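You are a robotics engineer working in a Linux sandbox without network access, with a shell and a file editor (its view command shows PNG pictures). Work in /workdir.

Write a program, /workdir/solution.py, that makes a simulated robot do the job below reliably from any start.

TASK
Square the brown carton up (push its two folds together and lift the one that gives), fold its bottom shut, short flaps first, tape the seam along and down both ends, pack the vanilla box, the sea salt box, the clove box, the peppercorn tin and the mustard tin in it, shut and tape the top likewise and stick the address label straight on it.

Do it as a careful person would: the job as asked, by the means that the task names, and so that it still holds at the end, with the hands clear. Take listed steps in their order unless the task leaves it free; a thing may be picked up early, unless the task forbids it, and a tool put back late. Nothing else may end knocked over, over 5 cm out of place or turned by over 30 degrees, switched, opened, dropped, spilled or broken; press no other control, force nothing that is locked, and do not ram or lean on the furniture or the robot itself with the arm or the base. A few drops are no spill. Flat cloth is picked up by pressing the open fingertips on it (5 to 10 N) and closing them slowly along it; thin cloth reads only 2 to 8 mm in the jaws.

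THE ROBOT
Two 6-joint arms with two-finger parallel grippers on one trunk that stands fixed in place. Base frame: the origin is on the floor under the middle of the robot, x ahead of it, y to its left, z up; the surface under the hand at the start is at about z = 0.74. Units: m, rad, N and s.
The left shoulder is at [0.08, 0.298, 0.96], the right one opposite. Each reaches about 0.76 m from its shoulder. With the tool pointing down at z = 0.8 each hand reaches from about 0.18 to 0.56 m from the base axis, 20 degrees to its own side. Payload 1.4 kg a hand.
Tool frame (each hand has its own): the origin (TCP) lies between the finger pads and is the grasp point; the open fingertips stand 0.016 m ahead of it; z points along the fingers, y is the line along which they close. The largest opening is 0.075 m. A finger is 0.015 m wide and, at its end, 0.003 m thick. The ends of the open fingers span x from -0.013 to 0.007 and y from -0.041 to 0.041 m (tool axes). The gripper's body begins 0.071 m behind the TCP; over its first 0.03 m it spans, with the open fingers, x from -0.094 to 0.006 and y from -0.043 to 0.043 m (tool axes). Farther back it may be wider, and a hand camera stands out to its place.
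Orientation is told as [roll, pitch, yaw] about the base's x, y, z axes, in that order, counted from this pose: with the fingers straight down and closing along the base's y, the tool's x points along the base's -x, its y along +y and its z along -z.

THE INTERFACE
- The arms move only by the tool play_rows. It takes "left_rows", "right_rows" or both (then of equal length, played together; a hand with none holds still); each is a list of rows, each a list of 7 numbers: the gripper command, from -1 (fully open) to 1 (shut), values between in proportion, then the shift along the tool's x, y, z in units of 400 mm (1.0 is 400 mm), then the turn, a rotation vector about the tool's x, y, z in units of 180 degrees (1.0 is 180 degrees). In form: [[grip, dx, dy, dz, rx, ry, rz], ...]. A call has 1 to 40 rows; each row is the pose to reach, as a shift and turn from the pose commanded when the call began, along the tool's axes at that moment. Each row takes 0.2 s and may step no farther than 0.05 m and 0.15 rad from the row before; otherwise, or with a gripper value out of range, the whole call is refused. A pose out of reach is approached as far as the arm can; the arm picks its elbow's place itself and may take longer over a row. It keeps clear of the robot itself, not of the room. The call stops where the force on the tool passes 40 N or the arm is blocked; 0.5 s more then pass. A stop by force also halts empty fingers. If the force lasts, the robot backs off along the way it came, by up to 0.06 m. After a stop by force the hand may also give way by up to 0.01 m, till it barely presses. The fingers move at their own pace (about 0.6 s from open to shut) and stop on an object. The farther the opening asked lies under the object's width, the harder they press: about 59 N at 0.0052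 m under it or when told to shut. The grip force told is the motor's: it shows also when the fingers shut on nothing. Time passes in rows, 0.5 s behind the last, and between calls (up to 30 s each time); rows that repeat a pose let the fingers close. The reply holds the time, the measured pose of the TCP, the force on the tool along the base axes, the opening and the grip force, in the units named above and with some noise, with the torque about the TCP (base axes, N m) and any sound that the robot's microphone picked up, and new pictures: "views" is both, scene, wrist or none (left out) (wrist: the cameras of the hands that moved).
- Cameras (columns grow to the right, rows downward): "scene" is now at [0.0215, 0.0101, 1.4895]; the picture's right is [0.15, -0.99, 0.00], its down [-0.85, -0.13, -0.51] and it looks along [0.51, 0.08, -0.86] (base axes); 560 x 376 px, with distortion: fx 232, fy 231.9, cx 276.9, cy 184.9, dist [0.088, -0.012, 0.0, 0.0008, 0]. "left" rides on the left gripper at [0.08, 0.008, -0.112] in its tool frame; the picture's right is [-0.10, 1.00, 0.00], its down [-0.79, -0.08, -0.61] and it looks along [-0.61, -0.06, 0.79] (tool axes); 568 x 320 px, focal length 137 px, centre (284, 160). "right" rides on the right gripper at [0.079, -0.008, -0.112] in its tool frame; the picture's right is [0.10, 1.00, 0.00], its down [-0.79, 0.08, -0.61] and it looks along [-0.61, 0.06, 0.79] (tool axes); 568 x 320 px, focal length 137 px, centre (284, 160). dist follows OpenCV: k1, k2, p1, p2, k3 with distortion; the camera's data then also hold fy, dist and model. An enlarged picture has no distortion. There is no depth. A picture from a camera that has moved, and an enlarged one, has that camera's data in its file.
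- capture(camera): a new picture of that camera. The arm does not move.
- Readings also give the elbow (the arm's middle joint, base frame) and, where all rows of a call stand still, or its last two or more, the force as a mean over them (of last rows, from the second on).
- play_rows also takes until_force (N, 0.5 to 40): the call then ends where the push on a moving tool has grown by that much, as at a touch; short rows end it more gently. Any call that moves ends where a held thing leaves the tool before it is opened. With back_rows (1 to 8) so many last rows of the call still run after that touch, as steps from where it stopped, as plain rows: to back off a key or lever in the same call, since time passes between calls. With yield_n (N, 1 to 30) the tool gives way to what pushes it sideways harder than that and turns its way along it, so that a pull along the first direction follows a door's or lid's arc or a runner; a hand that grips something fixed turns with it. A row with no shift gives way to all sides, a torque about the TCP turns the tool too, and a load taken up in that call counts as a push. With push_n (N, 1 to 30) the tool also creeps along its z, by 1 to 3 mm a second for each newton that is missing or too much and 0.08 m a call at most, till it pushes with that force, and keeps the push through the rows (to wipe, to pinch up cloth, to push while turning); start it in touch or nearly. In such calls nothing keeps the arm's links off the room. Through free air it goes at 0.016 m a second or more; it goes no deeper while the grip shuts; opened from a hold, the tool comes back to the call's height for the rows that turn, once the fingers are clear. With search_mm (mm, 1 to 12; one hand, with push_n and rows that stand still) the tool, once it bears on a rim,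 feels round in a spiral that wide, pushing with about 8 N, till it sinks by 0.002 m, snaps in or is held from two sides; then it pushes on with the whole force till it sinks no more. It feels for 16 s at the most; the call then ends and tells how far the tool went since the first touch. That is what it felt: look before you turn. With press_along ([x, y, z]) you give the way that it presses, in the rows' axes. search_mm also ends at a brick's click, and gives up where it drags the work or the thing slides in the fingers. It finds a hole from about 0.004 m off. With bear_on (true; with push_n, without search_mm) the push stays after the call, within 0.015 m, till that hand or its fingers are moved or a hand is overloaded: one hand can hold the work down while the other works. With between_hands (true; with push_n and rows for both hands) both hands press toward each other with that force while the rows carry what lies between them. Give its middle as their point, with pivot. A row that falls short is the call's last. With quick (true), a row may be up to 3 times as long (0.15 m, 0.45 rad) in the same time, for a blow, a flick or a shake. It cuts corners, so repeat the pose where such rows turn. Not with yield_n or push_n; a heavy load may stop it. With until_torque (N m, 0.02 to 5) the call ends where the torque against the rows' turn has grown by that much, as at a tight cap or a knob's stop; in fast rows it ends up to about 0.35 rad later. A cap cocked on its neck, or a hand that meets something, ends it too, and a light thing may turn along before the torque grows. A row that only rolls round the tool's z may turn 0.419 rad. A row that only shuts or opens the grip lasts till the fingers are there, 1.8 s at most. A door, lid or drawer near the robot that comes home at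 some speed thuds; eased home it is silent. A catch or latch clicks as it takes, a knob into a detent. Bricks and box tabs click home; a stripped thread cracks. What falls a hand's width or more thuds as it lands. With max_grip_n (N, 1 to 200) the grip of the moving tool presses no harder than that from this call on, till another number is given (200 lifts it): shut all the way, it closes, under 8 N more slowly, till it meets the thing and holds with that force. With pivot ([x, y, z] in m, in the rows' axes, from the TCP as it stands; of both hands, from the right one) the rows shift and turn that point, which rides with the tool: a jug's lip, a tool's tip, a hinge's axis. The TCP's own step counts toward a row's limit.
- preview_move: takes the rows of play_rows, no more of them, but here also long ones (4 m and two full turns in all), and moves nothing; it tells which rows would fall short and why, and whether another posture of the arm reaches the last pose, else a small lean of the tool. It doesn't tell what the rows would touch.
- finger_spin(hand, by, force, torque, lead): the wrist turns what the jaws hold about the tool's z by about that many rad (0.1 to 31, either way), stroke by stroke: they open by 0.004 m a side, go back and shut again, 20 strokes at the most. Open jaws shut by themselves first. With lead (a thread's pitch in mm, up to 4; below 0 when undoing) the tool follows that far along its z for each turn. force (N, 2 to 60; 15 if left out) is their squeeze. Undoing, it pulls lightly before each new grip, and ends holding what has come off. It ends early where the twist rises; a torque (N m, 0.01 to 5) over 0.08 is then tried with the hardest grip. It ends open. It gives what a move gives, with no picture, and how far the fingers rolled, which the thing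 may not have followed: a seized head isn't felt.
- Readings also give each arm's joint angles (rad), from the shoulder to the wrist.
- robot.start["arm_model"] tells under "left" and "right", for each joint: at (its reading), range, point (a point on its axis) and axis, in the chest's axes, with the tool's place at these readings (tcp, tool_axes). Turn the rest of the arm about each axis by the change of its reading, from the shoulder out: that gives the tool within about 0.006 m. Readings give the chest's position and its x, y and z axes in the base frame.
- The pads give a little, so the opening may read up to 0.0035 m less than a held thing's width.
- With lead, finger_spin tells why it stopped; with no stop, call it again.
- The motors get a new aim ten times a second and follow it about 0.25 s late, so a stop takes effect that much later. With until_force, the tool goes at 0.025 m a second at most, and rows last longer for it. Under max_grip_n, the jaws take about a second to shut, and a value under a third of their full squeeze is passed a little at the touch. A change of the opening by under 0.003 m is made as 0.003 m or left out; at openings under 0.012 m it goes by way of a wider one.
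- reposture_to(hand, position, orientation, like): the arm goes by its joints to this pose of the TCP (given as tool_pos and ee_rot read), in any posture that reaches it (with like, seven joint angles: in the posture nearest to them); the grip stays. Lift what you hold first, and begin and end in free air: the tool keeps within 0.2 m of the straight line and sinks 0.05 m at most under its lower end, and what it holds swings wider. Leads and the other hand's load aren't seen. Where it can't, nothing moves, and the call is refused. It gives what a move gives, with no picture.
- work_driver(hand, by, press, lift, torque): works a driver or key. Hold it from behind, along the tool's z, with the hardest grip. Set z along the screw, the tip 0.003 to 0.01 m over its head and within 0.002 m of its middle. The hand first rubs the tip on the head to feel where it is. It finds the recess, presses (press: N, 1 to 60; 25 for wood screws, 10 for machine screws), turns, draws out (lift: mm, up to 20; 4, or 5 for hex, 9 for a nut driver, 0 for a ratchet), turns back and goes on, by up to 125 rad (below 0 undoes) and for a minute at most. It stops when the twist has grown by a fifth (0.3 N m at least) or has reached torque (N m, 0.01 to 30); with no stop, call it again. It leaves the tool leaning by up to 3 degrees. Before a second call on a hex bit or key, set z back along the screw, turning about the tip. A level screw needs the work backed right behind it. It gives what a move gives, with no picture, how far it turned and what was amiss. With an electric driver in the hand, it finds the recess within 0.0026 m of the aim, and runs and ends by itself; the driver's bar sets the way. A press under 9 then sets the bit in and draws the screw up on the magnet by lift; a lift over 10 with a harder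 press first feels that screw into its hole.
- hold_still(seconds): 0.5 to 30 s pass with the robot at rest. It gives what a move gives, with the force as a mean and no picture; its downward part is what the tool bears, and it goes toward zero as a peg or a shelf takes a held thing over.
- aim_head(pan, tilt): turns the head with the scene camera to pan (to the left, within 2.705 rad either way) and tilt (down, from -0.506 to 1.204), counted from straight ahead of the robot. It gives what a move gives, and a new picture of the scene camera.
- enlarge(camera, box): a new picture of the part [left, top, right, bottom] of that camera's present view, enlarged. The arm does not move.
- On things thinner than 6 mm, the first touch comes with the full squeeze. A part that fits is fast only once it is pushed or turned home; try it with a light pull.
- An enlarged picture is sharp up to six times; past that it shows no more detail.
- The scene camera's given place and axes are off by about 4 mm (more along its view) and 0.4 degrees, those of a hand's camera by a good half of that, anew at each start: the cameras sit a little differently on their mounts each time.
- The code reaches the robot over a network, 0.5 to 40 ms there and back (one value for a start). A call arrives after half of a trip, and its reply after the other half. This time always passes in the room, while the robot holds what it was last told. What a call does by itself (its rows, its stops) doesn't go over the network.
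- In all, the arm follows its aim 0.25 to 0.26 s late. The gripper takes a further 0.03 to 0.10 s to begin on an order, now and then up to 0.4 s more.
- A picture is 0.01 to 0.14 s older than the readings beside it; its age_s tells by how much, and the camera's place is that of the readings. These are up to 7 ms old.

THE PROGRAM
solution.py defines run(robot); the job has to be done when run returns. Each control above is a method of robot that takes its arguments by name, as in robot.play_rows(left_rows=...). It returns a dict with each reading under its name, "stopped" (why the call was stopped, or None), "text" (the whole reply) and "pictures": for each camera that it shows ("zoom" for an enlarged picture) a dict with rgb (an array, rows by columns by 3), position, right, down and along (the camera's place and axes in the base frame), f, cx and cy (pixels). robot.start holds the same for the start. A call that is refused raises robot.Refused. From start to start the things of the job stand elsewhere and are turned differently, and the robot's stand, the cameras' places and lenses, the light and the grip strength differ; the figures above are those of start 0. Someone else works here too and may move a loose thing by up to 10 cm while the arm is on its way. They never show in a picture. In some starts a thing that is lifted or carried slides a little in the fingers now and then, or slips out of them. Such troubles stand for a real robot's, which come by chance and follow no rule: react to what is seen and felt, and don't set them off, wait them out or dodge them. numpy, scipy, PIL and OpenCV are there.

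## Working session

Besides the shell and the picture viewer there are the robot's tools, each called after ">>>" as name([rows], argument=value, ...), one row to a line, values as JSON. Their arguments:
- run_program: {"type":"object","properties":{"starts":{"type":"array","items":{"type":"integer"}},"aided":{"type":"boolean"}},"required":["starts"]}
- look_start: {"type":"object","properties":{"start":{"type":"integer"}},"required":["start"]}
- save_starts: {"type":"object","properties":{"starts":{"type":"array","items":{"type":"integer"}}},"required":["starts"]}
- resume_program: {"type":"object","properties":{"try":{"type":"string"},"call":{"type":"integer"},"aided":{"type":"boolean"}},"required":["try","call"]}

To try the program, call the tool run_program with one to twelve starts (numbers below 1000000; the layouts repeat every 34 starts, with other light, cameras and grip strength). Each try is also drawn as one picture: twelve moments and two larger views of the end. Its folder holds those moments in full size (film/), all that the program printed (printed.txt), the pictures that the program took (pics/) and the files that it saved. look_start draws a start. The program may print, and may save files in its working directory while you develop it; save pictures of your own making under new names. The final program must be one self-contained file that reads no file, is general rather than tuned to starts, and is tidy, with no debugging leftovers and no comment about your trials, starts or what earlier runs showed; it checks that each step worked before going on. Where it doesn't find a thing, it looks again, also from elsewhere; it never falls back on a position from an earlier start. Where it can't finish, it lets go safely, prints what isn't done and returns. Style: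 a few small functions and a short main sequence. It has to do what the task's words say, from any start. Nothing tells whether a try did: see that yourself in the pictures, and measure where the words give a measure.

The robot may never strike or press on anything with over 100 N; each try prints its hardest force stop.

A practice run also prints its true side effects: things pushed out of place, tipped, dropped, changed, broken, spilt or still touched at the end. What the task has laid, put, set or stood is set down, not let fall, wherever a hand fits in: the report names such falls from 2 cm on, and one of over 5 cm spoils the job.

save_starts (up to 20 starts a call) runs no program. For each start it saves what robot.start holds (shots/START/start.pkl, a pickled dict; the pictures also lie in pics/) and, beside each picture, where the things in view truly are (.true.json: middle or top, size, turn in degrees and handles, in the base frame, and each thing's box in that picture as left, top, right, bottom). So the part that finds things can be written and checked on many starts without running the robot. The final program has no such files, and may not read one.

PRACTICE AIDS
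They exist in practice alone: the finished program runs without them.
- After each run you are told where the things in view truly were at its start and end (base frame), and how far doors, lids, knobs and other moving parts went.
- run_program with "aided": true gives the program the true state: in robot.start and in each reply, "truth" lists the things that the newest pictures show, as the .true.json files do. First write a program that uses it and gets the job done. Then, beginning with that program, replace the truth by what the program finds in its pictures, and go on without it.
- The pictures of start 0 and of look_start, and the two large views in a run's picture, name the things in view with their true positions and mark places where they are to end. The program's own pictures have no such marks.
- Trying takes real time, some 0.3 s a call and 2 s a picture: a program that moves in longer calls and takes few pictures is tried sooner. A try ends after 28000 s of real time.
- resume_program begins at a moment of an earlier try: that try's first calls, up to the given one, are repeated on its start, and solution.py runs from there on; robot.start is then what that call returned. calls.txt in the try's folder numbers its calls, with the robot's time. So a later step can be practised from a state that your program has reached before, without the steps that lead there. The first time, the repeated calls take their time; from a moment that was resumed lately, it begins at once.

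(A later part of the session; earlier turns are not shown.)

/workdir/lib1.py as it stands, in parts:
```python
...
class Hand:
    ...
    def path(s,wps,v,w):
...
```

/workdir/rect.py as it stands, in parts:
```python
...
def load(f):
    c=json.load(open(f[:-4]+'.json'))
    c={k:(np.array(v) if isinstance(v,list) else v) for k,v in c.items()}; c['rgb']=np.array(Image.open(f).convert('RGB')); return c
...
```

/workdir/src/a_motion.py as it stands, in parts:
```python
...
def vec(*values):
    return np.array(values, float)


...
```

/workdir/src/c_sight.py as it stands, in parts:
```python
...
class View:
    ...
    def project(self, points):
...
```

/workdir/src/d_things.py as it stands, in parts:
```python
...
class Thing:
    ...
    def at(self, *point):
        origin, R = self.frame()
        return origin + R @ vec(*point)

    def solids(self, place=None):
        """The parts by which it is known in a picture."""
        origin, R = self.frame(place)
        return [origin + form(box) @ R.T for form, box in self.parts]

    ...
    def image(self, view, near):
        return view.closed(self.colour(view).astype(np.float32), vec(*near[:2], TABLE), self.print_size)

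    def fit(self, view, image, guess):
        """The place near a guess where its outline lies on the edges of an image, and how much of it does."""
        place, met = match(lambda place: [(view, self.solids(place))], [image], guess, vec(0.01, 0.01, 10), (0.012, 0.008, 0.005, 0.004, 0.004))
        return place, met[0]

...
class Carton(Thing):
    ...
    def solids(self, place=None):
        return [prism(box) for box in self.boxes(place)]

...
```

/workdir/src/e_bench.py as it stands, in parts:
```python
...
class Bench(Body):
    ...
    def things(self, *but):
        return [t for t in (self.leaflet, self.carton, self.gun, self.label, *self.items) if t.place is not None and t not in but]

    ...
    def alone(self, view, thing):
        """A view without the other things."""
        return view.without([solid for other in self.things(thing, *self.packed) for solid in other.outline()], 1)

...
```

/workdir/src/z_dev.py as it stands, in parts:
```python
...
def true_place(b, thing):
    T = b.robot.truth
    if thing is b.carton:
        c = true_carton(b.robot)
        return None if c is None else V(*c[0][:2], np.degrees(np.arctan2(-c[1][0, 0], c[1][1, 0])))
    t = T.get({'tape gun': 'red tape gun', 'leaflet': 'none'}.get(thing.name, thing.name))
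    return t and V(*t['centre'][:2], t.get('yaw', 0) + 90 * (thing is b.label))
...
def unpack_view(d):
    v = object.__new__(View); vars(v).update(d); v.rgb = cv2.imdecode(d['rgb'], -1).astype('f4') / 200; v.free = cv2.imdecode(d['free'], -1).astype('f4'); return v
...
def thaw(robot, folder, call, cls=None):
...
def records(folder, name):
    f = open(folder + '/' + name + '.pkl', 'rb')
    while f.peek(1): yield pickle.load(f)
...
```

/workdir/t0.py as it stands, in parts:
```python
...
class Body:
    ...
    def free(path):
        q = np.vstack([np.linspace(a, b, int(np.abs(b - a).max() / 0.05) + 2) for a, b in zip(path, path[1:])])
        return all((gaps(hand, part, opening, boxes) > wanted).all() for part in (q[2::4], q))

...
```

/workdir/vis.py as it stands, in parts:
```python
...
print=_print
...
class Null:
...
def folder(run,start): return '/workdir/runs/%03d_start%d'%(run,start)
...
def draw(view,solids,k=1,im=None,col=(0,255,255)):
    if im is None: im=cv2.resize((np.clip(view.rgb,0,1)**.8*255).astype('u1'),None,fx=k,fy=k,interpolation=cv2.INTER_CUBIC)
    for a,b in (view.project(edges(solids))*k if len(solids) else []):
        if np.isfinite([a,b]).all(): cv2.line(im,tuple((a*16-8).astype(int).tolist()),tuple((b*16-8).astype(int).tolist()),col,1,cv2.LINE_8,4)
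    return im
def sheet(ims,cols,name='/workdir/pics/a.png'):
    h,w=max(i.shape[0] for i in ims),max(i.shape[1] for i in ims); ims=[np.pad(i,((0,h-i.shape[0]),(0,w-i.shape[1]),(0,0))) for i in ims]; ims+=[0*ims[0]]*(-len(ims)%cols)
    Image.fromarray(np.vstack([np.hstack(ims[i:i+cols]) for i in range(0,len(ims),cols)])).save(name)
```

```bash
cd /workdir && grep -h "sight \|seek " runs/056_start*/log.txt | sed 's/^ *//' | awk '{printf "%s %s %s %s %s %s; ", $1,$3,$4,$5,$6,$7} END{print ""}' | sed 's/sight //g; s/True /T/g; s/met//g' | fold -w 4000 | cut -c1-4000
```

```text
#5 seek tape(4,4,0) addr(4,2,-0)  ; #6 seek must(5,8,0) pepp(4,5,0) clov(6,8,1) sea; #39 Tclov(2,-2,0) 0.99 ; #49 Tsea (1,0,1) 0.97; #59 Tvani(-8,-1,-0) 0.76 ; #69 Tpepp(1,-0,0) 0.89 ; #196 Ttape(-0,1,-0) 0.76 ; #204 Ttape(4,-1,-2) 0.58 ; #213 Ttape(-1,2,-0) 0.71 ; #294 Tvani(4,0,0) 0.82 ; #307 Tsea (0,0,1) 0.92; #320 Tclov(1,0,0) 0.96 ; #334 Tpepp(2,3,0) 0.65 ; #348 Tmust(-0,1,0) 0.89 ; #429 seek cart [ 0.501 0.057; #5 seek tape(-5,-4,-1) addr(-7,-4,-1)  ; #6 seek must(-5,-8,0) pepp(-4,-7,0) clov(-3,-6,0) sea; #40 Tclov(-8,-1,1) 0.97 ; #50 Tclov(-8,-0,-0) 0.99 ; #60 Tmust(-11,-3,0) 0.88 ; #71 Tvani(-11,-4,-0) 0.77 ; #81 Tvani(-6,-4,0) 0.88 ; #209 Ttape(-12,2,-0) 0.68 ; #217 Ttape(-11,-1,-1) 0.55 ; #226 Ttape(-13,-2,-1) 0.67 ; #256 seek cart(-11,-9,0)   ; #303 False vani(-5,-3,-0) 0.33 ; #308 seek vani(-16,-8,0)   ; #314 Tvani(-6,-2,0) 0.89 ; #327 Tsea (-8,-3,0) 1.00; #342 Tclov(-7,-1,-0) 0.99 ; #352 Tclov(-8,-4,0) 0.97 ; #366 Tpepp(-8,-2,0) 0.75 ; #380 Tmust(-10,-7,0) 0.87 ; #477 Ttape(-13,-3,-0) 0.73 ; #508 Ttape(-11,-2,-1) 0.66 ; #516 Ttape(-12,2,1) 0.68 ; #530 Taddr(-19,-4,-1) 0.86 ; #6 seek tape(-3,4,0) addr(-3,-0,-0)  ; #7 seek must(-1,0,0) pepp(-1,-0,0) clov(0,1,-0) sea; #41 Tpepp(-0,-0,0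) 0.96 ; #51 Tclov(-0,1,1) 1.00 ; #61 Tsea (-1,2,0) 0.98; #71 Tsea (-0,2,0) 0.99; #183 Ttape(-1,3,0) 0.76 ; #191 Ttape(-1,1,-1) 0.67 ; #200 Ttape(-4,-1,0) 0.85 ; #281 Tvani(-2,2,1) 0.90 ; #294 Tsea (0,1,1) 0.98; #307 Tclov(2,1,-1) 0.97 ; #321 Tpepp(-0,3,0) 0.87 ; #334 False must(-4,-5,0) 0.33 ; #339 seek must(-5,-5,0)   ; #345 False must(-5,-5,0) 0.36 ; #350 seek must(-5,-5,0)   ; #356 Tmust(-2,-3,0) 0.75 ; #7 seek tape(0,-3,2) addr(-1,-7,-0)  ; #8 seek must(4,-8,0) pepp(2,-8,0) clov(2,-8,0) sea; #42 False sea (-39,33,-2) 0.27; #48 seek sea (2,-4,-1)  ; #52 Tsea (15,-10,-1) 0.64; #62 Tclov(3,-3,1) 0.65 ; #73 Tvani(13,-6,2) 0.46 ; #79 seek vani(-1,-4,-1)   ; #83 False vani(-1,-4,-1) 0.32 ; #89 seek vani(-1,-4,-1)   ; #93 Tvani(12,-10,0) 0.46 ; #99 seek vani(-1,-4,-1)   ; #103 Tvani(13,-7,1) 0.47 ; #6 seek tape(6,-1,-1) addr(5,-5,-1)  ; #7 seek must(12,-1,0) pepp(10,-1,0) clov(15,-2,2) sea; #42 Tvani(-3,-1,-0) 0.94 ; #52 Tsea (-3,1,-1) 0.98; #62 Tpepp(-5,-1,0) 0.87 ; #174 Ttape(-3,2,2) 0.61 ; #182 Ttape(-2,-3,0) 0.76 ; #191 Ttape(-7,-1,1) 0.85 ; #5 seek tape(11,-5,1) addr(11,-5,-0)  ; #6 seek must(12,1,0) pepp(14,0,0) clov(16,1,-1) sea; #41 Tclov(1,-5,-1) 0.90 ; #48 seek clov(-8,-7,-0)   ; #52 Tclov(-0,-1,-1) 0.91 ; #59 seek clov(-8,-7,-0)   ; #63 Tclov(1,-4,-1) 0.90 ; #70 seek clov(-8,-7,-0)   ; #74 Tclov(3,-4,-1) 0.81 ; #5 seek tape(5,5,1) addr(5,5,0)  ; #6 seek must(-2,9,0) pepp(-4,5,0) clov(3,6,2) sea; #42 Tsea (-3,3,0) 0.92; #52 Tvani(-4,6,0) 0.86 ; #64 Tclov(-1,8,0) 0.93 ; #5 seek tape(11,2,1) addr(7,2,1)  ; #7 seek must(-3,-1,0) pepp(-2,-1,0) clov(-0,2,1) sea; #41 Tvani(2,3,1) 0.81 ; #51 Tpepp(2,5,0) 0.89 ; #61 Tclov(1,4,1) 0.97 ; #172 Ttape(7,3,1) 0.74 ; #180 Ttape(7,1,-0) 0.61 ; #198 Ttape(3,-1,-0) 0.78 ; #288 Tvani(1,4,0) 0.84 ; #301 Tsea (1,3,1) 0.98; #314 Tclov(1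,3,-0) 0.97 ; #328 Tpepp(1,3,0) 0.86 ; #342 Tmust(-2,1,0) 0.55 ; #5 seek tape(-1,8,-0) addr(-1,6,-1)  ; #6 seek must(2,10,0) pepp(3,12,0) clov(2,9,-2) sea; #41 Tclov(-2,6,1) 0.89 ; #152 Ttape(-0,3,1) 0.61 ; #160 Ttape(1,-2,-0) 0.56 ; #169 Ttape(0,1,-1) 0.67 ; #250 Tvani(1,7,0) 0.79 ; #263 Tsea (-2,7,0) 0.85; #276 Tclov(-2,5,-0) 0.88 ; #289 Tpepp(-1,6,0) 0.88 ; #303 False must(-2,5,0) 0.39 ; #308 seek must(-3,3,0)   ; #314 False must(-3,3,0) 0.34 ; #319 seek must(-3,3,0)   ; #325 False must(-3,3,0) 0.37 ; #330 seek must(-3,3,0)   ; #336 Tmust(-4,5,0) 0.42 ; #412 seek cart [ 0.526 0.004; #428 seek cart [ 0.506 -0.005; #5 seek tape(-4,-1,1) addr(-2,-4,-0)  ; #6 seek must(1,2,0) pepp(1,0,0) clov(-1,-3,0) sea; #41 Tvani(-6,4,1) 0.66 ; #51 Tpepp(-6,3,0) 0.95 ; #61 Tsea (-8,-2,0) 0.76; #70 seek sea (-6,-1,0)  ; #74 Tsea (-4,2,-1) 0.97; #86 Tclov(-3,2,-1) 0.97 ; #7 seek tape(-11,5,1) addr(-10,1,-1)  ; #8 seek must(-8,-7,0) pepp(-6,-8,0) clov(-10,-6,-0) sea; #42 Tsea (-0,-5,0) 
0.96; #52 Tmust(0,-4,0) 0.73 ; #62 Tvani(1,-3,0) 0.68 ; #186 Ttape(-1,-2,0) 0.75 ; #194 Ttape(0,-4,-0) 0.70 ; #203 Ttape(-2,-6,0) 0.83 ; #5 seek tape(5,-2,0) addr(2,-0,0)  ; #6 seek must(-2,-0,0) pepp(-1,2,0) clov(-1,2,3) sea; #41 Tsea (4,-0,0) 0.72; #51 Tpepp(0,-3,0) 0.97 ; #61 Tmust(-2,-2,0) 0.52 ; #71 Tvani(4,-13,-1) 0.65 ; #81 Tvani(14,5,-1) 0.68 ; #192 Ttape(5,0,0) 0.70 ; #200 Ttape(5,-4,-1) 0.63 ; #209 Ttape(2,-7,-0) 0.73 ; #300 Tvani(14,6,0) 0.63 ; #310 Tvani(-0,-0,-0) 0.86 ; #324 Tsea (-0,2,-1) 0.90; #337 Tclov(-1,0,-1) 0.97 ; #351 Tpepp(-1,0,0) 0.92 ; #365 Tmust(-1,-1,0) 0.54 ; 
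```

```bash
cd /workdir && cat src/c_sight.py
```

```text
# ---------------------------------------------------------------- pictures

GRAIN = 0.004


def prism(box):
    """A box as a solid: the corners of its lower and of its upper face."""
    corners = np.array([[[i, j, k] for i, j in ((-1, -1), (1, -1), (1, 1), (-1, 1))] for k in (-1, 1)])
    return box[:3] + (corners * box[3:6]) @ box[6:].reshape(3, 3).T


def drum(box):
    """The upright cylinder in a box, as a solid."""
    ring = apply(rz(np.arange(0, 360, 15)), X * 1.006)
    return box[:3] + (np.array([ring - Z, ring + Z]) * box[3:6]) @ box[6:].reshape(3, 3).T


def edges(solids):
    parts = [(np.stack([s, np.roll(s, 1, 1)], 2).reshape(-1, 2, 3), np.swapaxes(s, 0, 1)) for s in solids]
    return np.concatenate([part for pair in parts for part in pair])


def fill(shape, outlines):
    """A mask of the convex hulls of some sets of pixels."""
    mask = np.zeros(shape, np.uint8)
    for points in outlines:
        points = np.clip(points[np.isfinite(points).all(1)], -1e4, 1e4)
        if len(points):
            cv2.fillConvexPoly(mask, cv2.convexHull(np.round(16 * points - 8).astype(np.int32)), 1, shift=4)
    return mask


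def ramp(values, low, high):
    return np.clip((values - low) / (high - low), 0, 1)


class View:
    """A picture, its camera, and which of its pixels may be trusted."""

    def __init__(self, picture, balance=1.0):
        self.rgb = (picture['rgb'] / balance / 255).astype(np.float32)
        self.place = np.array(picture['position'], float)
        self.axes = Rotation.from_matrix(np.column_stack([picture[k] for k in ('right', 'down', 'along')])).as_matrix()
        self.focal = vec(picture['f'], picture.get('fy', picture['f']))
        self.middle = vec(picture['cx'], picture['cy'])
        self.lens = np.zeros(5) if picture.get('dist') is None else picture['dist']
        self.free = np.ones(self.rgb.shape[:2], np.float32)

    def moved(self, error):
        """The same picture, with its camera shifted and turned in its own axes."""
        view = copy.copy(self)
        view.place = self.place + self.axes @ error[:3]
        view.axes = self.axes @ Rotation.from_rotvec(error[3:]).as_matrix()
        return view

    def carried(self, before, after):
        """The same picture, with its camera carried along from one pose (place, axes) to another."""
        view, R = copy.copy(self), after[1] @ before[1].T
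        view.place, view.axes = after[0] + R @ (self.place - before[0]), R @ self.axes
        return view

    def project(self, points):
        x, y, z = np.moveaxis((points - self.place) @ self.axes, -1, 0)
        z = np.where(z > 0.01, z, np.nan)
        x, y, (k1, k2, p1, p2, k3) = x / z, y / z, self.lens
        r = x * x + y * y
        gain = 1 + r * (k1 + r * (k2 + r * k3))
        bent = [x * gain + 2 * p1 * x * y + p2 * (r + 2 * x * x), y * gain + p1 * (r + 2 * y * y) + 2 * p2 * x * y]
        return self.middle + self.focal * np.stack(bent, -1)

    def scale(self, points):
        """Pixels to a metre at these points."""
        return self.focal[0] / np.abs((points - self.place) @ self.axes[:, 2])

    @staticmethod
    def sample(image, pixels):
        at = np.nan_to_num(pixels.reshape(-1, 2), nan=-9.0) - 0.5
        return ndimage.map_coordinates(image, at.T[::-1], float, order=1).reshape(pixels.shape[:-1])

    def paint(self, solids, fine=1):
        return fill(np.multiply(self.free.shape, fine), [fine * self.project(s.reshape(-1, 3)) for s in solids])

    def without(self, solids, margin=2):
        """The same picture, with these solids and some pixels round them not to be trusted."""
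        view = copy.copy(self)
        view.free = self.free * (1 - cv2.dilate(self.paint(solids), np.ones((2 * margin + 1,) * 2, np.uint8)))
        return view

    def behind(self, centres, radii):
        """The same picture, with what these spheres hide not to be trusted."""
        view = copy.copy(self)
        view.free = self.free.copy()
        for pixel, radius in zip(self.project(centres), radii * self.scale(centres)):
            if np.abs(pixel).max() < 1e4:
                cv2.circle(view.free, pixel.astype(int).tolist(), int(radius + 1), 0, -1)
        return view

    def colour(self, hue, span, least, most=2.0):
        """How much each pixel has a hue within span degrees, and a saturation from least to most."""
        h, s, v = cv2.split(cv2.cvtColor(cv2.GaussianBlur(self.rgb, (0, 0), 0.6), cv2.COLOR_RGB2HSV))
        s = s * v / (v + 0.02)
        return ramp(np.abs(wrap(h - hue)), 1.3 * span, 0.8 * span) * ramp(s, 0.6 * least, 1.4 * least) * ramp(s, most + 0.1, most)

    def closed(self, image, point, size):
        """An image without the print and gaps that are smaller than size at this point."""
        width = 2 * int(min(size * self.scale(point), 30) / 2) + 1
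        return cv2.morphologyEx(image, cv2.MORPH_CLOSE, cv2.getStructuringElement(cv2.MORPH_ELLIPSE, (width, width)))

    def rim(self, solids):
        """Points on the outline of solids, as edge numbers and places along them, with the outward directions."""
        ends = self.project(edges(solids))
        run = np.nan_to_num(ends[:, 1] - ends[:, 0])
        counts = np.minimum(np.linalg.norm(run, axis=1) / 3 + 0.7, 150).astype(int)
        index = np.repeat(np.arange(len(ends)), counts)
        along = np.concatenate([(np.arange(n) + 0.5) / max(n, 1) for n in counts])[:, None]
        pixels, normals = ends[index, 0] + along * run[index], unit(run[index, ::-1] * vec(1, -1))
        mask = self.paint(solids, 4)
        ahead, behind = (self.sample(mask, 4 * (pixels + step * normals)) > 0.5 for step in (0.5, -0.5))
        normals[ahead] *= -1
        keep = (ahead != behind) & (self.sample(mask, 4 * (pixels + 3 * normals)) < 0.5) & (self.sample(self.free, pixels) > 0.99)
        return index[keep], along[keep], normals[keep]

    def seek(self, image, pixels, normals, reach):
        """Where, within reach along the normals, the image falls most steeply, and by how much."""
        steps = np.linspace(-1.5, 1.5, 49)
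        line = pixels[:, None] + (reach[:, None] * steps)[..., None] * normals[:, None]
        values, free = self.sample(image, line), self.sample(self.free, line)
        fall = ndimage.correlate1d(values, vec(1, 2, 3, 3, 3, 0, -3, -3, -3, -2, -1) / 12, axis=1)
        fall = np.where(ndimage.minimum_filter1d(free, 11, axis=1) > 0.99, fall, 0)
        best = 8 + (fall * (1 - 0.3 * steps ** 2))[:, 8:-8].argmax(1)
        a, b, c = (fall[np.arange(len(best)), best + k] for k in (-1, 0, 1))
        return reach * (steps[best] + np.clip((a - c) / np.minimum(2 * (a - 2 * b + c), -1e-9), -1, 1) / 16), b


def match(model, images, guess, spread, reaches, start=None):
    """Adjust the numbers of a model until its outlines lie on the edges of some images.

    model(numbers) gives a view and a list of solids for each image. The search narrows through
    reaches (m). Returns the numbers and, for each image, the part of the outline that met an edge."""
    def outline(numbers, rims):
        points = []
        for (view, solids), (index, along, _) in zip(model(numbers), rims):
            ends = edges(solids)[index]
            points.append(ends[:, 0] + along * (ends[:, 1] - ends[:, 0]))
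            yield view, points[-1], view.project(points[-1])

    state = np.zeros(len(guess)) if start is None else (start - guess) / spread
    for reach in reaches:
        numbers = guess + spread * state
        rims = [view.rim(solids) for view, solids in model(numbers)]
        found = []
        for (view, points, pixels), image, (_, _, normals) in zip(outline(numbers, rims), images, rims):
            span = np.clip(reach * view.scale(points), 2, 60)
            offset, fall = view.seek(image, pixels, normals, span)
            strength = ramp(fall / max(np.percentile(np.append(fall, 0), 75), 0.05), 0.25, 0.7)
            found.append((pixels, normals, offset, span, strength))
        pixels, normals, offset, span, strength = map(np.concatenate, zip(*found))
        shifted = [np.concatenate([p for _, _, p in outline(numbers + 0.01 * step, rims)]) for step in np.diag(spread)]
        slope = np.nan_to_num(((np.array(shifted) - pixels) * normals).sum(-1).T / 0.01)
        step = np.zeros(len(guess))
        for tolerance in (0.6, 0.4, 0.25, 0.2, 0.2):
            weight = strength / (1 + ((offset - slope @ step) / (tolerance * span)) ** 2) / (0.5 * span) ** 2
            step = np.linalg.solve(slope.T @ (weight[:, None] * slope) + np.eye(len(guess)), slope.T @ (weight * offset) - state)
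        state = state + step
    met = [(s * (np.abs(o) < 0.6 * r)).sum() / max(len(s), 12) for _, _, o, r, s in found]
    return guess + spread * state, np.array(met)


def ground(low, high):
    """A grid of points on the plane of the table; x runs down the rows."""
    xs, ys = (np.arange(a, b, GRAIN) + GRAIN / 2 for a, b in zip(low, high))
    return np.stack(np.meshgrid(xs, ys, [TABLE], indexing='ij'), -1)[:, :, 0]


def search(view, image, shape, yaws, low, high, count=1, border=0.012):
    """The places (x, y, yaw) between two corners where a shape best covers what stands out in an image, with scores."""
    def shadows(place):
        corners = [s.reshape(-1, 3) - view.place for s in shape(place)]
        return [(view.place + c * (TABLE - view.place[2]) / c[:, 2:])[:, 1::-1] - place[1::-1] for c in corners]

    reach = np.abs(np.vstack(shadows(vec(*high, yaws[0])))).max() + 0.05
    points = ground(low - reach, high + reach)
    pixels = view.project(points)
    free = view.sample(view.free, pixels).astype(np.float32)
    plan = view.sample(image, pixels).astype(np.float32) * free
    scores = []
    for yaw in yaws:
        outlines = shadows(vec(*(low + high) / 2, yaw))
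        half = int((np.abs(np.vstack(outlines)).max() + border) / GRAIN) + 1
        inside = fill((2 * half + 1,) * 2, [s / GRAIN + half + 0.5 for s in outlines])
        ring = cv2.dilate(inside, np.ones((3, 3), np.uint8), iterations=round(border / GRAIN)) - inside
        within, around, seen = (cv2.filter2D(a, -1, k / np.float32(k.sum()), borderType=cv2.BORDER_CONSTANT)
                                for a, k in ((plan, inside), (plan, ring), (free, ring)))
        scores.append(within - around / np.maximum(seen, 0.3))
    places, turns = points[..., :2].reshape(-1, 2), np.argmax(scores, 0).ravel()
    score = np.where(((places > low) & (places < high)).all(1), np.max(scores, 0).ravel(), -9)
    for _ in range(count):
        best = score.argmax()
        yield vec(*places[best], yaws[turns[best]]), score[best]
        score[np.linalg.norm(places - places[best], axis=1) < 0.06] = -9


def table_corners(view):
    """The near right and the far left corner of the table: its first long straight edges seen from the middle."""
    points = ground(vec(0.15, -0.85), vec(1.0, 0.85))
    plan = np.stack([view.sample(view.rgb[..., k], view.project(points)) for k in range(3)], -1)
    plan = np.log(ndimage.gaussian_filter(plan, (0.7, 0.7, 0)) + 0.05)
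    xs, ys = points[:, 0, 0], points[0, :, 1]
    across = np.median(np.abs(np.gradient(plan, axis=0)).sum(-1)[:, np.abs(ys) < 0.45], 1)
    along = np.median(np.abs(np.gradient(plan, axis=1)).sum(-1)[xs > 0.35], 0)
    near = xs[(across > 0.07 + 1.5 * np.median(across)) & (xs < 0.42)].max(initial=0.19)
    sides = ys[(along > 0.07 + 1.5 * np.median(along)) & (np.abs(ys) > 0.4)]
    return vec(near, sides[sides < 0].max(initial=-0.8)), vec(0.9, sides[sides > 0].min(initial=0.8))


def colour_cast(view):
    """The colour of the light, from the darker half of the grey table."""
    pixels = view.project(ground(vec(0.35, -0.4), vec(0.9, 0.4))[::5, ::5]).reshape(-1, 2)
    colours = np.stack([view.sample(view.rgb[..., k], pixels) for k in range(3)], -1) + 0.01
    colours = colours[colours.max(1) <= np.median(colours.max(1))]
    return np.median(colours / colours.mean(1, keepdims=True), 0)
```

```bash
cd /workdir && cat > t4.py <<'EOF'
from vis import *
# t4.py run start:call:thing ...   glance views with fit
run=int(sys.argv[1]); ims=[]
for a in sys.argv[2:]:
    s,n,name=a.split(':'); f=folder(run,int(s))
    n_,kind,v,st=[r for r in records(f,'views') if r[0]==int(n)][0]
    b=thaw(Null(),f,st); t=[t for t in b.things() if t.name.startswith(name)][0]
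    view=b.alone(unpack_view(v),t); img=t.image(view,t.place); place,met=t.fit(view,img,t.place)
    c=view.project(t.at(0,0,.02+.05*(t is b.label))); k=3; w=60
    x0,y0=np.clip(c-w,0,vec(*view.free.shape[::-1])-2*w).astype(int)
    im=draw(view,t.solids(place),k); tp=true_place(b,t)
    im2=cv2.resize((np.clip(img,0,1.5)/max(img.max(),1)*255*(.5+.5*view.free)).astype('u1'),None,fx=k,fy=k)[...,None].repeat(3,2)
    raw=draw(view,[],k)
    cut=lambda i:i[y0*k:(y0+2*w)*k,x0*k:(x0+2*w)*k]
    ims.append(np.vstack([cut(im),cut(im2)])); print(a,place,met,tp)
sheet(ims,4)
EOF
python3 t4.py 56 56:52:sea 56:73:van 67:71:van 67:81:van 55:334:mus 63:303:mus 52:303:van 52:530:add
```

```text
56:52:sea [  0.591   0.511 126.149] 0.6409705335052611 [  0.576   0.521 127.   ]
56:73:van [  0.679   0.293 105.06 ] 0.45525574771180605 [  0.666   0.299 -77.   ]
67:71:van [ 0.559  0.153 91.2  ] 0.6482265480156298 [ 0.555  0.166 92.   ]
67:81:van [ 0.613  0.459 20.211] 0.6791226016362515 [   0.599    0.454 -159.   ]
55:334:mus [0.548 0.308 2.779] 0.3337697082215864 [  0.549   0.309 119.   ]
63:303:mus [ 0.35   0.305 -4.048] 0.4470656193070581 [  0.354   0.299 111.   ]
52:303:van [ 0.58   0.394 19.985] 0.3257849288026131 [ 0.583  0.402 20.   ]
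52:530:add [ 0.431 -0.216  0.69 ] 0.8568302054870197 [ 0.45  -0.212  2.   ]
```

View /workdir/pics/a.png

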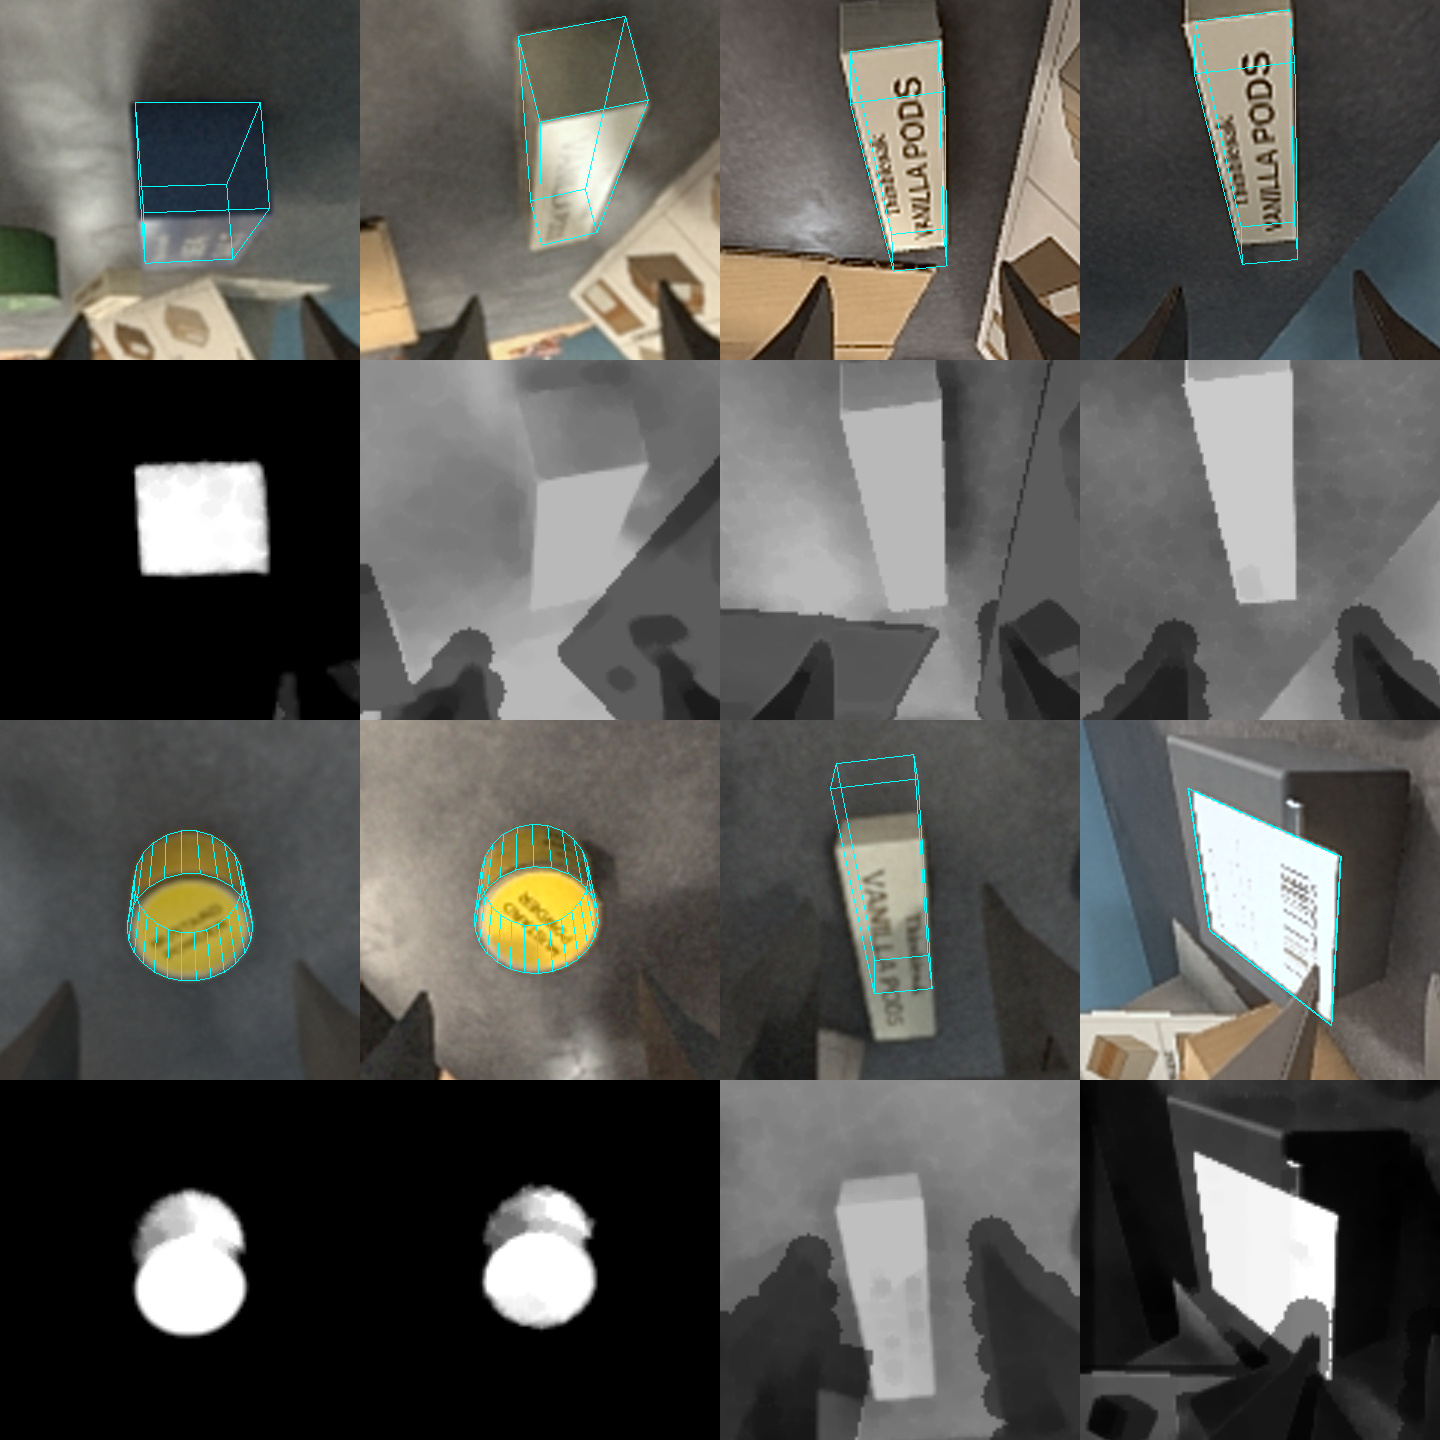

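```bash
cd /workdir && f(){ awk -F'[# ]' -v a=$2 -v b=$3 '$2>=a && $2<=b' runs/056_start$1/moves.txt | sed 's/TRUE.*//; s/ rows//' | cut -c1-200; }; f 52 527 545; grep -h "^#53[1-4] " runs/056_start52/replies.txt | cut -c1-420; ls runs/056_start52 runs/056_start52/film | head -40; python3 - <<'EOF'
import pickle
st=pickle.load(open('/workdir/shots/18/start.pkl','rb')) if __import__('os').path.exists('/workdir/shots/18/start.pkl') else None
import glob,json
for f in glob.glob('/workdir/shots/18/pics/*scene.true.json'):
    for t in json.load(open(f)) if isinstance(json.load(open(f)),list) else json.load(open(f))['things']:
        if 'label' in t['name']: print(t)
EOF
```

```text
#528 1277s 12 L[0.321 0.31  1.043] e[1 0 3] w0 R[ 0.35  -0.217  0.816] e[-2 -1 -4] w40 F[1 0 1] F[1 0 2] 
#529 1278s 2 L[0.321 0.31  1.043] e[1 0 3] w0 R[ 0.351 -0.216  0.819] e[ 0  0 -1] w40 F[1 0 2] F[-2 -2  0] 
#531 1279s 4 L[0.32  0.31  1.043] e[0 0 3] w0 R[ 0.386 -0.219  0.815] e[ 0 -2  1] w40 F[0 0 1] F[-1  0  2] 
#532 1280s 2 L[0.32  0.31  1.043] e[0 0 3] w0 R[ 0.387 -0.216  0.815] e[2 0 0] w40 F[1 0 1] F[-1  0  1] 
#533 1282s 8 L[0.32  0.31  1.043] e[0 0 3] w0 R[ 0.387 -0.216  0.814] e[2 1 0] w0 F[1 0 1] F[-2  0  0] 
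#534 1286s 15 L[0.32  0.31  1.043] e[0 0 3] w0 R[ 0.325 -0.216  0.925] e[0 2 0] w0 F[-1  0  1] F[ 1  0 -2] 
#535 1289s 12 L[0.32  0.31  1.043] e[0 0 3] w0 R[ 0.438 -0.003  0.933] e[-1  1  0] w0 F[ 1 -1  0] F[-1 -6  0] 
#536 1290s 2 L[0.32  0.31  1.043] e[0 0 3] w0 R[ 0.44  -0.003  0.932] e[0 1 0] w0 F[1 1 1] F[-1 -4  0] 
#537 1294s 17 L[0.32  0.31  1.042] e[0 0 2] w0 R[0.397 0.018 0.852] e[1 3 1] w0 F[1 0 2] F[2 0 1] 
#538 1298s 15 L[ 0.469 -0.017  0.887] e[3 0 1] w20 R[0.397 0.018 0.852] e[1 3 1] w0 F[2 0 0] F[0 1 0] 
#539 1298s 2 L[ 0.464 -0.017  0.884] e[-3  0 -2] w20 R[0.397 0.018 0.852] e[0 3 1] w0 F[3 0 1] F[ 0 -1  1] 
#540 1300s 7 L[ 0.464 -0.016  0.845] e[-3  0 -4] w20 R[0.397 0.018 0.852] e[0 3 1] w0 F[2 0 9] F[1 0 1] 
#541 1305s 18 L[ 0.464 -0.016  0.845] e[-3  0 -4] w20 R[ 0.319 -0.045  0.899] e[ 2  3 -1] w20 F[ 0  0 10] F[1 5 0] 
#542 1308s 14 L[ 0.464 -0.016  0.845] e[-3  0 -4] w20 R[ 0.321 -0.314  1.042] e[ 1 -4  2] w20 F[ 0  1 10] F[2 0 2] 
#543 1311s 12 L[0.381 0.02  0.845] e[-4  0 -4] w20 R[ 0.321 -0.314  1.042] e[ 1 -4  2] w20 F[3 0 7] F[1 0 1] 
#544 1313s 7 L[0.376 0.018 0.884] e[-5 -2 -2] w20 R[ 0.321 -0.314  1.042] e[ 1 -4  2] w20 F[-3  0 -2] F[1 1 2] 
#545 1316s 14 L[0.319 0.309 1.04 ] e[-1 -1  0] w20 R[ 0.321 -0.314  1.042] e[ 1 -4  2] w20 F[1 0 1] F[ 1 -1  1] 
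#531 play_rows clock: 1279.0 | left_tool_pos: [0.3295, 0.3153, 1.0558] | left_ee_rot: [0.093, -0.84, -0.347] | left_wrist_force: [0.4, 0.2, 1.4] | left_torque: [-0.04, -0.03, -0.03] | left_width: 0.0 | left_finger_force: 14.5 | left_joint angles: [-0.185, -0.548, 0.0, 2.098, 0.792, 1.269, -0.363] | left_elbow: [-0.056, 0.2779, 1.1851] | right_tool_pos: [0.3813, -0.2126, 0.835] | right_ee_rot: [-0.841, -0.028, 1.593] 
#532 play_rows clock: 1280.0 | left_tool_pos: [0.3295, 0.3153, 1.0558] | left_ee_rot: [0.093, -0.84, -0.347] | left_wrist_force: [1.0, -0.5, 1.4] | left_torque: [-0.01, -0.03, -0.04] | left_width: 0.0 | left_finger_force: 15.5 | left_joint angles: [-0.185, -0.548, 0.0, 2.098, 0.792, 1.269, -0.363] | left_elbow: [-0.056, 0.2779, 1.1851] | right_tool_pos: [0.3828, -0.2105, 0.8347] | right_ee_rot: [-0.837, -0.035, 1.595
#533 play_rows clock: 1282.5 | left_tool_pos: [0.3294, 0.3153, 1.0557] | left_ee_rot: [0.093, -0.84, -0.347] | left_wrist_force: [0.9, 0.2, 1.1] | left_mean force: [0.91, 0.24, 1.15] | left_torque: [-0.01, -0.01, -0.03] | left_width: 0.0 | left_finger_force: 14.5 | left_joint angles: [-0.185, -0.548, 0.0, 2.098, 0.792, 1.269, -0.363] | left_elbow: [-0.056, 0.2779, 1.1851] | right_tool_pos: [0.3825, -0.2102, 0.8342] |
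#534 play_rows clock: 1286.1 | left_tool_pos: [0.3294, 0.3152, 1.0556] | left_ee_rot: [0.091, -0.84, -0.347] | left_wrist_force: [-0.6, 0.3, 1.0] | left_torque: [-0.01, -0.05, -0.04] | left_width: 0.0 | left_finger_force: 14.4 | left_joint angles: [-0.185, -0.55, 0.0, 2.098, 0.792, 1.269, -0.363] | left_elbow: [-0.056, 0.2779, 1.1851] | right_tool_pos: [0.3174, -0.2096, 0.9447] | right_ee_rot: [-0.834, -0.047, 1.606]
runs/056_start52:
calls.txt
cartons.pkl
film
film.png
fixed.pkl
log.txt
moves.txt
pics
printed.txt
replies.txt
solution.py
states.pkl
views.pkl

runs/056_start52/film:
00_0s.png
01_41s.png
02_92s.png
03_116s.png
04_174s.png
05_244s.png
06_398s.png
07_583s.png
08_803s.png
09_938s.png
10_1140s.png
11_1317s.png
{'name': 'address label', 'centre': [0.45, -0.212, 0.815], 'size': [0.076, 0.114, 0.0], 'yaw': -88.0, 'tilt': 0, 'foot_top_z': [0.814, 0.816], 'box': [354, 177, 379, 209]}
{'name': 'label feeder', 'centre': [0.476, -0.211, 0.777], 'size': [0.12, 0.118, 0.075], 'yaw': -88.0, 'tilt': 0, 'foot_top_z': [0.74, 0.815], 'box': [343, 171, 384, 209]}
```

```bash
cd /workdir && cat old/dev_old/x_label.py; ls runs/047_start30/pics | tail -12; ls runs/048_start30/pics | tail
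```

```text
def zoom(b, name, cam, P, r):
    c = b.robot.capture(camera=cam)['pictures'][cam] if cam != 'scene' else b.scene
    p = b.robot.enlarge(camera=cam, box=boxat(c, P, r))['pictures']['zoom']; savepic(name, p); return p
def lab(b):
    t = b.robot.truth.get('address label'); return t and {k: t[k] for k in ('centre', 'size', 'yaw', 'tilt', 'foot_top_z')}
def pinch(b, centre, yaw, a=45):
    L, R = b.hands; C, F, P = cart(b); G = rz(yaw); R.tip = V(-.003, 0, .016); A = G @ att(0, 90 - a, -90)
    T = centre + G @ V(-.041, 0, 0); P = P + [block(centre + G @ V(.026, 0, -.0375), G, (.118, .12, .075)), block(V(.483, -.492, .769), rz(4), (.307, .125, .058))]
    travel(b, R, T + G @ V(-.04, 0, .005), A, P, .05); b.settle(R); cap(b, 'w0', 'right')
    b.move({R: way(T)}, .05); b.settle(R); show(b, hs='R'); snap(b, 'p0', T, .08)
    b.move({R: way(opening=0, rows=5)}); snap(b, 'p1', T, .08); print(lab(b))
    b.move({R: way(T + G @ V(-.03, 0, .01))}, .04); snap(b, 'p2', T, .1); print(lab(b)); show(b, hs='R')
    b.move({R: way(T + G @ V(-.06, 0, .11))}, .06); snap(b, 'p3', T + .07*Z, .1); print(lab(b)); cap(b, 'w1', 'right')
def stick(b, free=.09, a=25, x=-.033):
    L, R = b.hands; C, F, P = cart(b); top = lambda x, y, z: C + F @ V(x, y, .0535 + z); A = F @ att(-90, 90 - a, -90)
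    hold = lambda t: top(x, -.057 + free*np.cos(t*DEG), .005 + free*np.sin(t*DEG))
    R.load = np.array([[-.003 + s, 0, .016 + l, .02] for s in (-.025, .025) for l in (.03, .08)])
    travel(b, R, hold(45) + .03*Z, A, P); b.settle(R); print(lab(b)); snap(b, 'l0', top(0, 0, 0), .13); print(lab(b))
    b.move({R: [way(hold(t)) for t in (40, 30, 20, 10, 0)]}, .04); R.load = np.zeros((0, 4)); show(b, hs='R'); snap(b, 'l1', top(0, 0, 0), .13); print(lab(b))
    L.tip = V(0, 0, .016); B = att(-103, 56, 0)
    travel(b, L, top(x, -.04, .04), B, P, .02); b.settle(L)
    b.move({L: [way(top(x, -.04, .003)), way(push=(0, 0, -9), rows=3)]}, .05); print('gap', armgap(b)); zoom(b, 'l2', 'left', top(x, 0, 0), .1); print(lab(b))
    checkpoint(b, 'pressed')
    n = A[:, 1]*np.sign(A[2, 1])
    b.move({R: [way(hold(0) + .01*n, opening=.02, rows=4), way(hold(0) + .01*n + F @ V(0, .05, 0))]}, .04); show(b, hs='R'); zoom(b, 'l3', 'left', top(x, 0, 0), .1); print(lab(b))
    b.move({R: way(hold(0) + F @ V(-.06, .07, .07))}); rest(b, R, P)
    snap(b, 'l4', top(0, 0, 0), .13)
    b.move({L: way(top(x, .05, .003))}, .04); b.move({L: [way(push=(0, 0, 0)), way(top(x + .03, .05, .08))]}); snap(b, 'l5', top(0, 0, 0), .13); print(lab(b))
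    zoom(b, 'l6', 'left', top(x, 0, 0), .1)
359_right.json
359_right.png
362_zoom.json
362_zoom.png
364_zoom.json
364_zoom.png
366_zoom.json
366_zoom.png
368_zoom.json
368_zoom.png
369_right.json
369_right.png
383_zoom.json
383_zoom.png
386_zoom.json
386_zoom.png
390_zoom.json
390_zoom.png
391_left.json
391_left.png
392_zoom.json
392_zoom.png
```

```bash
cd /workdir && f(){ awk -F'[# ]' -v a=$2 -v b=$3 '$2>=a && $2<=b' runs/056_start$1/moves.txt | sed 's/bot [^ ]* //; s/ tilt0 / /; s/ rows//; s/TRUE//' | cut -c1-210; }; echo 57; f 57 196 208; tail -14 runs/056_start57/log.txt | cut -c1-200; echo 62; f 62 203 216; grep -h "^#204 " runs/056_start57/replies.txt | cut -c1-1300
```

```text
57
#196 522s 32 L[0.436 0.041 0.916] e[-4 -1 -5] w50 R[ 0.617 -0.053  0.959] e[ 2  3 10] w22 F[-2  1 12] F[3 0 0] [0.493 0.015 0.866] y61.1 up-z sh92.5 top ?,-0,?,?
#197 523s 2 L[0.436 0.041 0.916] e[-4 -1 -5] w50 R[ 0.612 -0.054  0.947] e[-2  2 -2] w22 F[ 0  1 12] F[ 3  0 -2] [0.493 0.015 0.866] y61.1 up-z sh92.5 top ?,-0,?,?
#198 528s 22 L[0.436 0.041 0.916] e[-4  0 -5] w50 R[ 0.592 -0.044  0.862] e[-6  3 -8] w22 F[-2  2 14] F[10 -3 -5] [0.493 0.015 0.866] y61.1 up-z sh92.5 top ?,-0,?,?
#199 534s 28 L[0.436 0.041 0.916] e[-4  0 -5] w50 R[ 0.523 -0.002  0.93 ] e[13 -4 -2] w22 F[ 0  1 12] F[4 1 5] [0.493 0.015 0.866] y61.2 up-z sh92.5 top ?,-0,?,?
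#200 536s 8 L[0.427 0.048 0.955] e[ 4 -4  6] w50 R[ 0.523 -0.001  0.93 ] e[13 -3 -2] w22 F[ 4 -2  1] F[3 0 4] [0.493 0.015 0.866] y61.2 up-z sh92.5 top ?,-0,?,?
#201 540s 14 L[0.496 0.074 0.947] e[4 1 1] w20 R[ 0.523 -0.001  0.93 ] e[13 -3 -2] w22 F[3 1 2] F[2 0 4] [0.493 0.015 0.866] y61.2 up-z sh92.5 top ?,?,2,?
#202 541s 2 L[0.492 0.073 0.947] e[-1  0  1] w20 R[ 0.523 -0.001  0.93 ] e[13 -3 -2] w22 F[-1 -1  0] F[3 1 4] [0.493 0.015 0.866] y61.2 up-z sh92.5 top ?,?,2,?
#203 543s 8 L[0.491 0.075 0.917] e[-1  2 -5] w20 R[ 0.523 -0.001  0.929] e[12 -3 -2] w22 F[ 1  0 14] F[2 0 3] [0.493 0.015 0.866] y61.2 up-z sh92.5 top ?,?,2,?
#206 563s 52 L[0.493 0.072 0.922] e[ 0 -1  0] w20 R[ 0.463 -0.524  0.809] e[  3  16 -11] w22 F[1 0 0] F[ 1 -2 -2] [0.493 0.015 0.866] y61.2 up-z sh92.5 top ?,?,2,?
#207 564s 2 L[0.493 0.073 0.922] e[ 0 -1  0] w20 R[ 0.459 -0.537  0.819] e[-1  3 -1] w22 F[ 0 -1  0] F[-2  2 -5] [0.493 0.015 0.866] y61.2 up-z sh92.5 top ?,?,2,?
#208 566s 5 L[0.493 0.073 0.922] e[ 0 -1  0] w20 R[ 0.467 -0.536  0.745] e[ 7  4 -1] w22 F[-1  0  1] F[-1  0 -2] [0.493 0.015 0.866] y61.2 up-z sh92.5 top ?,?,2,?
 #203 543s finish_strip
  #204 550s STOP stopped in row 27 (right hand): the arm was blocked; the commanded pose is now the measured one
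  #204 550s heard: rip, rip, rip
  #204 550s FAILED finish_strip stopped in row 27 (right hand): the arm was blocked; the commanded pose is now the measured one
  #204 550s end finish_strip TRUE[0.493 0.015 0.866] y61.2 up-z tilt0 sh92.5 bot 90,93,90,93 top ?,?,2,?
 #204 550s FAILED tape_seam stopped in row 27 (right hand): the arm was blocked; the commanded pose is now the measured one
 #204 550s end tape_seam TRUE[0.493 0.015 0.866] y61.2 up-z tilt0 sh92.5 bot 90,93,90,93 top ?,?,2,?
#204 550s Stopped: stopped in row 27 (right hand): the arm was blocked; the commanded pose is now the measured one. Not done: taping its bottom, packing it, shutting its top, taping its top, putting t
#204 550s let_go
 #204 550s lay_gun [ 0.46 -0.54 50.  ] 0.08
  #205 559s heard: snap
  #209 569s end lay_gun TRUE[0.493 0.015 0.866] y61.2 up-z tilt0 sh92.5 bot 90,93,90,93 top ?,?,2,?
 #212 578s end let_go TRUE[0.493 0.015 0.866] y61.1 up-z tilt0 sh92.5 bot 90,93,90,? top 2,-0,?,?
#212 578s END cpu 41 TRUE[0.493 0.015 0.866] y61.1 up-z tilt0 sh92.5 bot 90,93,90,? top 2,-0,?,?
62
#203 529s 32 L[0.409 0.023 0.919] e[-2  1 -3] w50 R[ 0.592 -0.065  0.957] e[2 1 8] w22 F[ 0  0 13] F[4 0 0] [ 0.463 -0.007  0.866] y63.1 up-z sh90.4 top ?,-0,?,?
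#204 530s 2 L[0.409 0.023 0.918] e[-2  1 -3] w50 R[ 0.592 -0.065  0.95 ] e[2 1 0] w22 F[-1  0 13] F[-7 -2 -6] [ 0.463 -0.007  0.866] y63.1 up-z sh90.4 top ?,-0,?,?
#205 535s 22 L[0.409 0.023 0.919] e[-2  1 -3] w50 R[ 0.565 -0.054  0.865] e[-8  4 -5] w22 F[-2  1 13] F[ 9 -4 -4] [ 0.463 -0.007  0.866] y63.1 up-z sh90.4 top ?,-0,?,?
#206 541s 28 L[0.409 0.023 0.918] e[-2  0 -3] w50 R[ 0.499 -0.016  0.932] e[16 -3  1] w22 F[ 0  1 13] F[4 0 4] [ 0.463 -0.007  0.866] y63.3 up-z sh90.4 top ?,-0,?,?
#207 543s 8 L[0.394 0.032 0.949] e[1 0 0] w50 R[ 0.499 -0.016  0.932] e[16 -3  1] w22 F[ 2 -1 -1] F[ 3 -1  4] [ 0.463 -0.007  0.866] y63.3 up-z sh90.4 top ?,-0,?,?
#208 547s 14 L[0.466 0.059 0.948] e[5 2 3] w20 R[ 0.498 -0.016  0.932] e[16 -3  1] w22 F[2 0 1] F[3 0 4] [ 0.463 -0.007  0.866] y63.3 up-z sh90.4 top ?,?,0,?
#209 548s 2 L[0.461 0.058 0.943] e[-1  1 -2] w20 R[ 0.498 -0.016  0.932] e[16 -3  1] w22 F[-2  0  1] F[4 0 3] [ 0.463 -0.007  0.866] y63.3 up-z sh90.4 top ?,?,0,?
#210 550s 8 L[0.462 0.058 0.919] e[ 0  1 -3] w20 R[ 0.498 -0.016  0.932] e[15 -3  1] w22 F[ 2 -1 16] F[3 0 3] [ 0.463 -0.007  0.866] y63.3 up-z sh90.4 top ?,?,0,?
#211 556s 27 L[0.461 0.058 0.919] e[ 0  1 -3] w20 R[0.347 0.053 0.908] e[ 0 -1  0] w22 F[ 1 -1 17] F[ 1 -2 -3] [ 0.463 -0.007  0.866] y63.3 up-z sh90.4 top ?,?,0,?
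#212 557s 5 L[0.441 0.056 0.919] e[-20  -1  -3] w20 R[0.37  0.033 0.915] e[ 13 -16   8] w22 F[ 1 -2 15] F[-5  8 -4] [ 0.478 -0.015  0.866] y66.7 up-z sh90.4 top ?,-0,?,?
#213 559s 5 L[0.441 0.056 0.919] e[-20  -1  -3] w20 R[0.37  0.034 0.88 ] e[ 13 -16  10] w22 F[ 0 -1 16] F[-6  4  0] [ 0.478 -0.016  0.866] y66.6 up-z sh90.4 top ?,-0,?,?
#214 560s 3 L[0.441 0.056 0.919] e[-20  -1  -3] w20 R[0.37  0.034 0.877] e[ 14 -16   8] w22 F[ 0  0 16] F[-7  0 -6] [ 0.478 -0.016  0.866] y66.5 up-z sh90.4 top ?,-0,?,?
#215 561s 2 L[0.441 0.056 0.919] e[-21  -1  -3] w20 R[0.372 0.036 0.877] e[ 16 -14   8] w22 F[ 1 -1 14] F[-10   2  -6] [ 0.478 -0.016  0.866] y66.6 up-z sh90.4 top ?,-0,?,?
#216 563s 7 L[0.453 0.055 0.92 ] e[-8 -2 -2] w20 R[0.333 0.063 0.878] e[ 3  0 -2] w22 F[-2  0 10] F[-1  1 -6] [ 0.478 -0.015  0.866] y66.6 up-z sh90.4 top ?,?,0,?
#204 play_rows clock: 549.5 | left_tool_pos: [0.4931, 0.0873, 0.936] | left_ee_rot: [0.028, -1.227, -1.64] | left_wrist_force: [1.0, -0.4, 0.7] | left_torque: [-0.08, -0.03, 0.01] | left_width: 0.0198 | left_finger_force: 0.0 | left_joint angles: [0.161, 0.641, 0.0, 1.442, 0.735, 0.363, -1.236] | left_elbow: [0.2361, 0.2711, 1.172] | right_tool_pos: [0.2345, 0.154, 1.0394] | right_ee_rot: [-1.457, -0.647, 2.44] | right_wrist_force: [0.4, 0.2, -2.0] | right_torque: [0.21, 0.26, 0.02] | right_width: 0.0219 | right_finger_force: 53.9 | right_joint angles: [1.428, 0.147, 0.0, 2.218, -0.691, 2.059, -0.871] | right_elbow: [0.0678, -0.2421, 1.2211] | right joints allow a turn about the tool's z of: [2.967, -1.047] | chest position: [0.0, 0.0001, 0.9601] | chest axes: [[1.0, 0.0, 0.0], [0.0, 1.0, 0.0], [0.0, 0.0, 1.0]] | head pan, tilt: [0.0, 1.0] | heard: rip, rip, rip | stops so far: 1 | stopped in row 27 (right hand): the arm was blocked; the commanded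 pose is now the measured one
```

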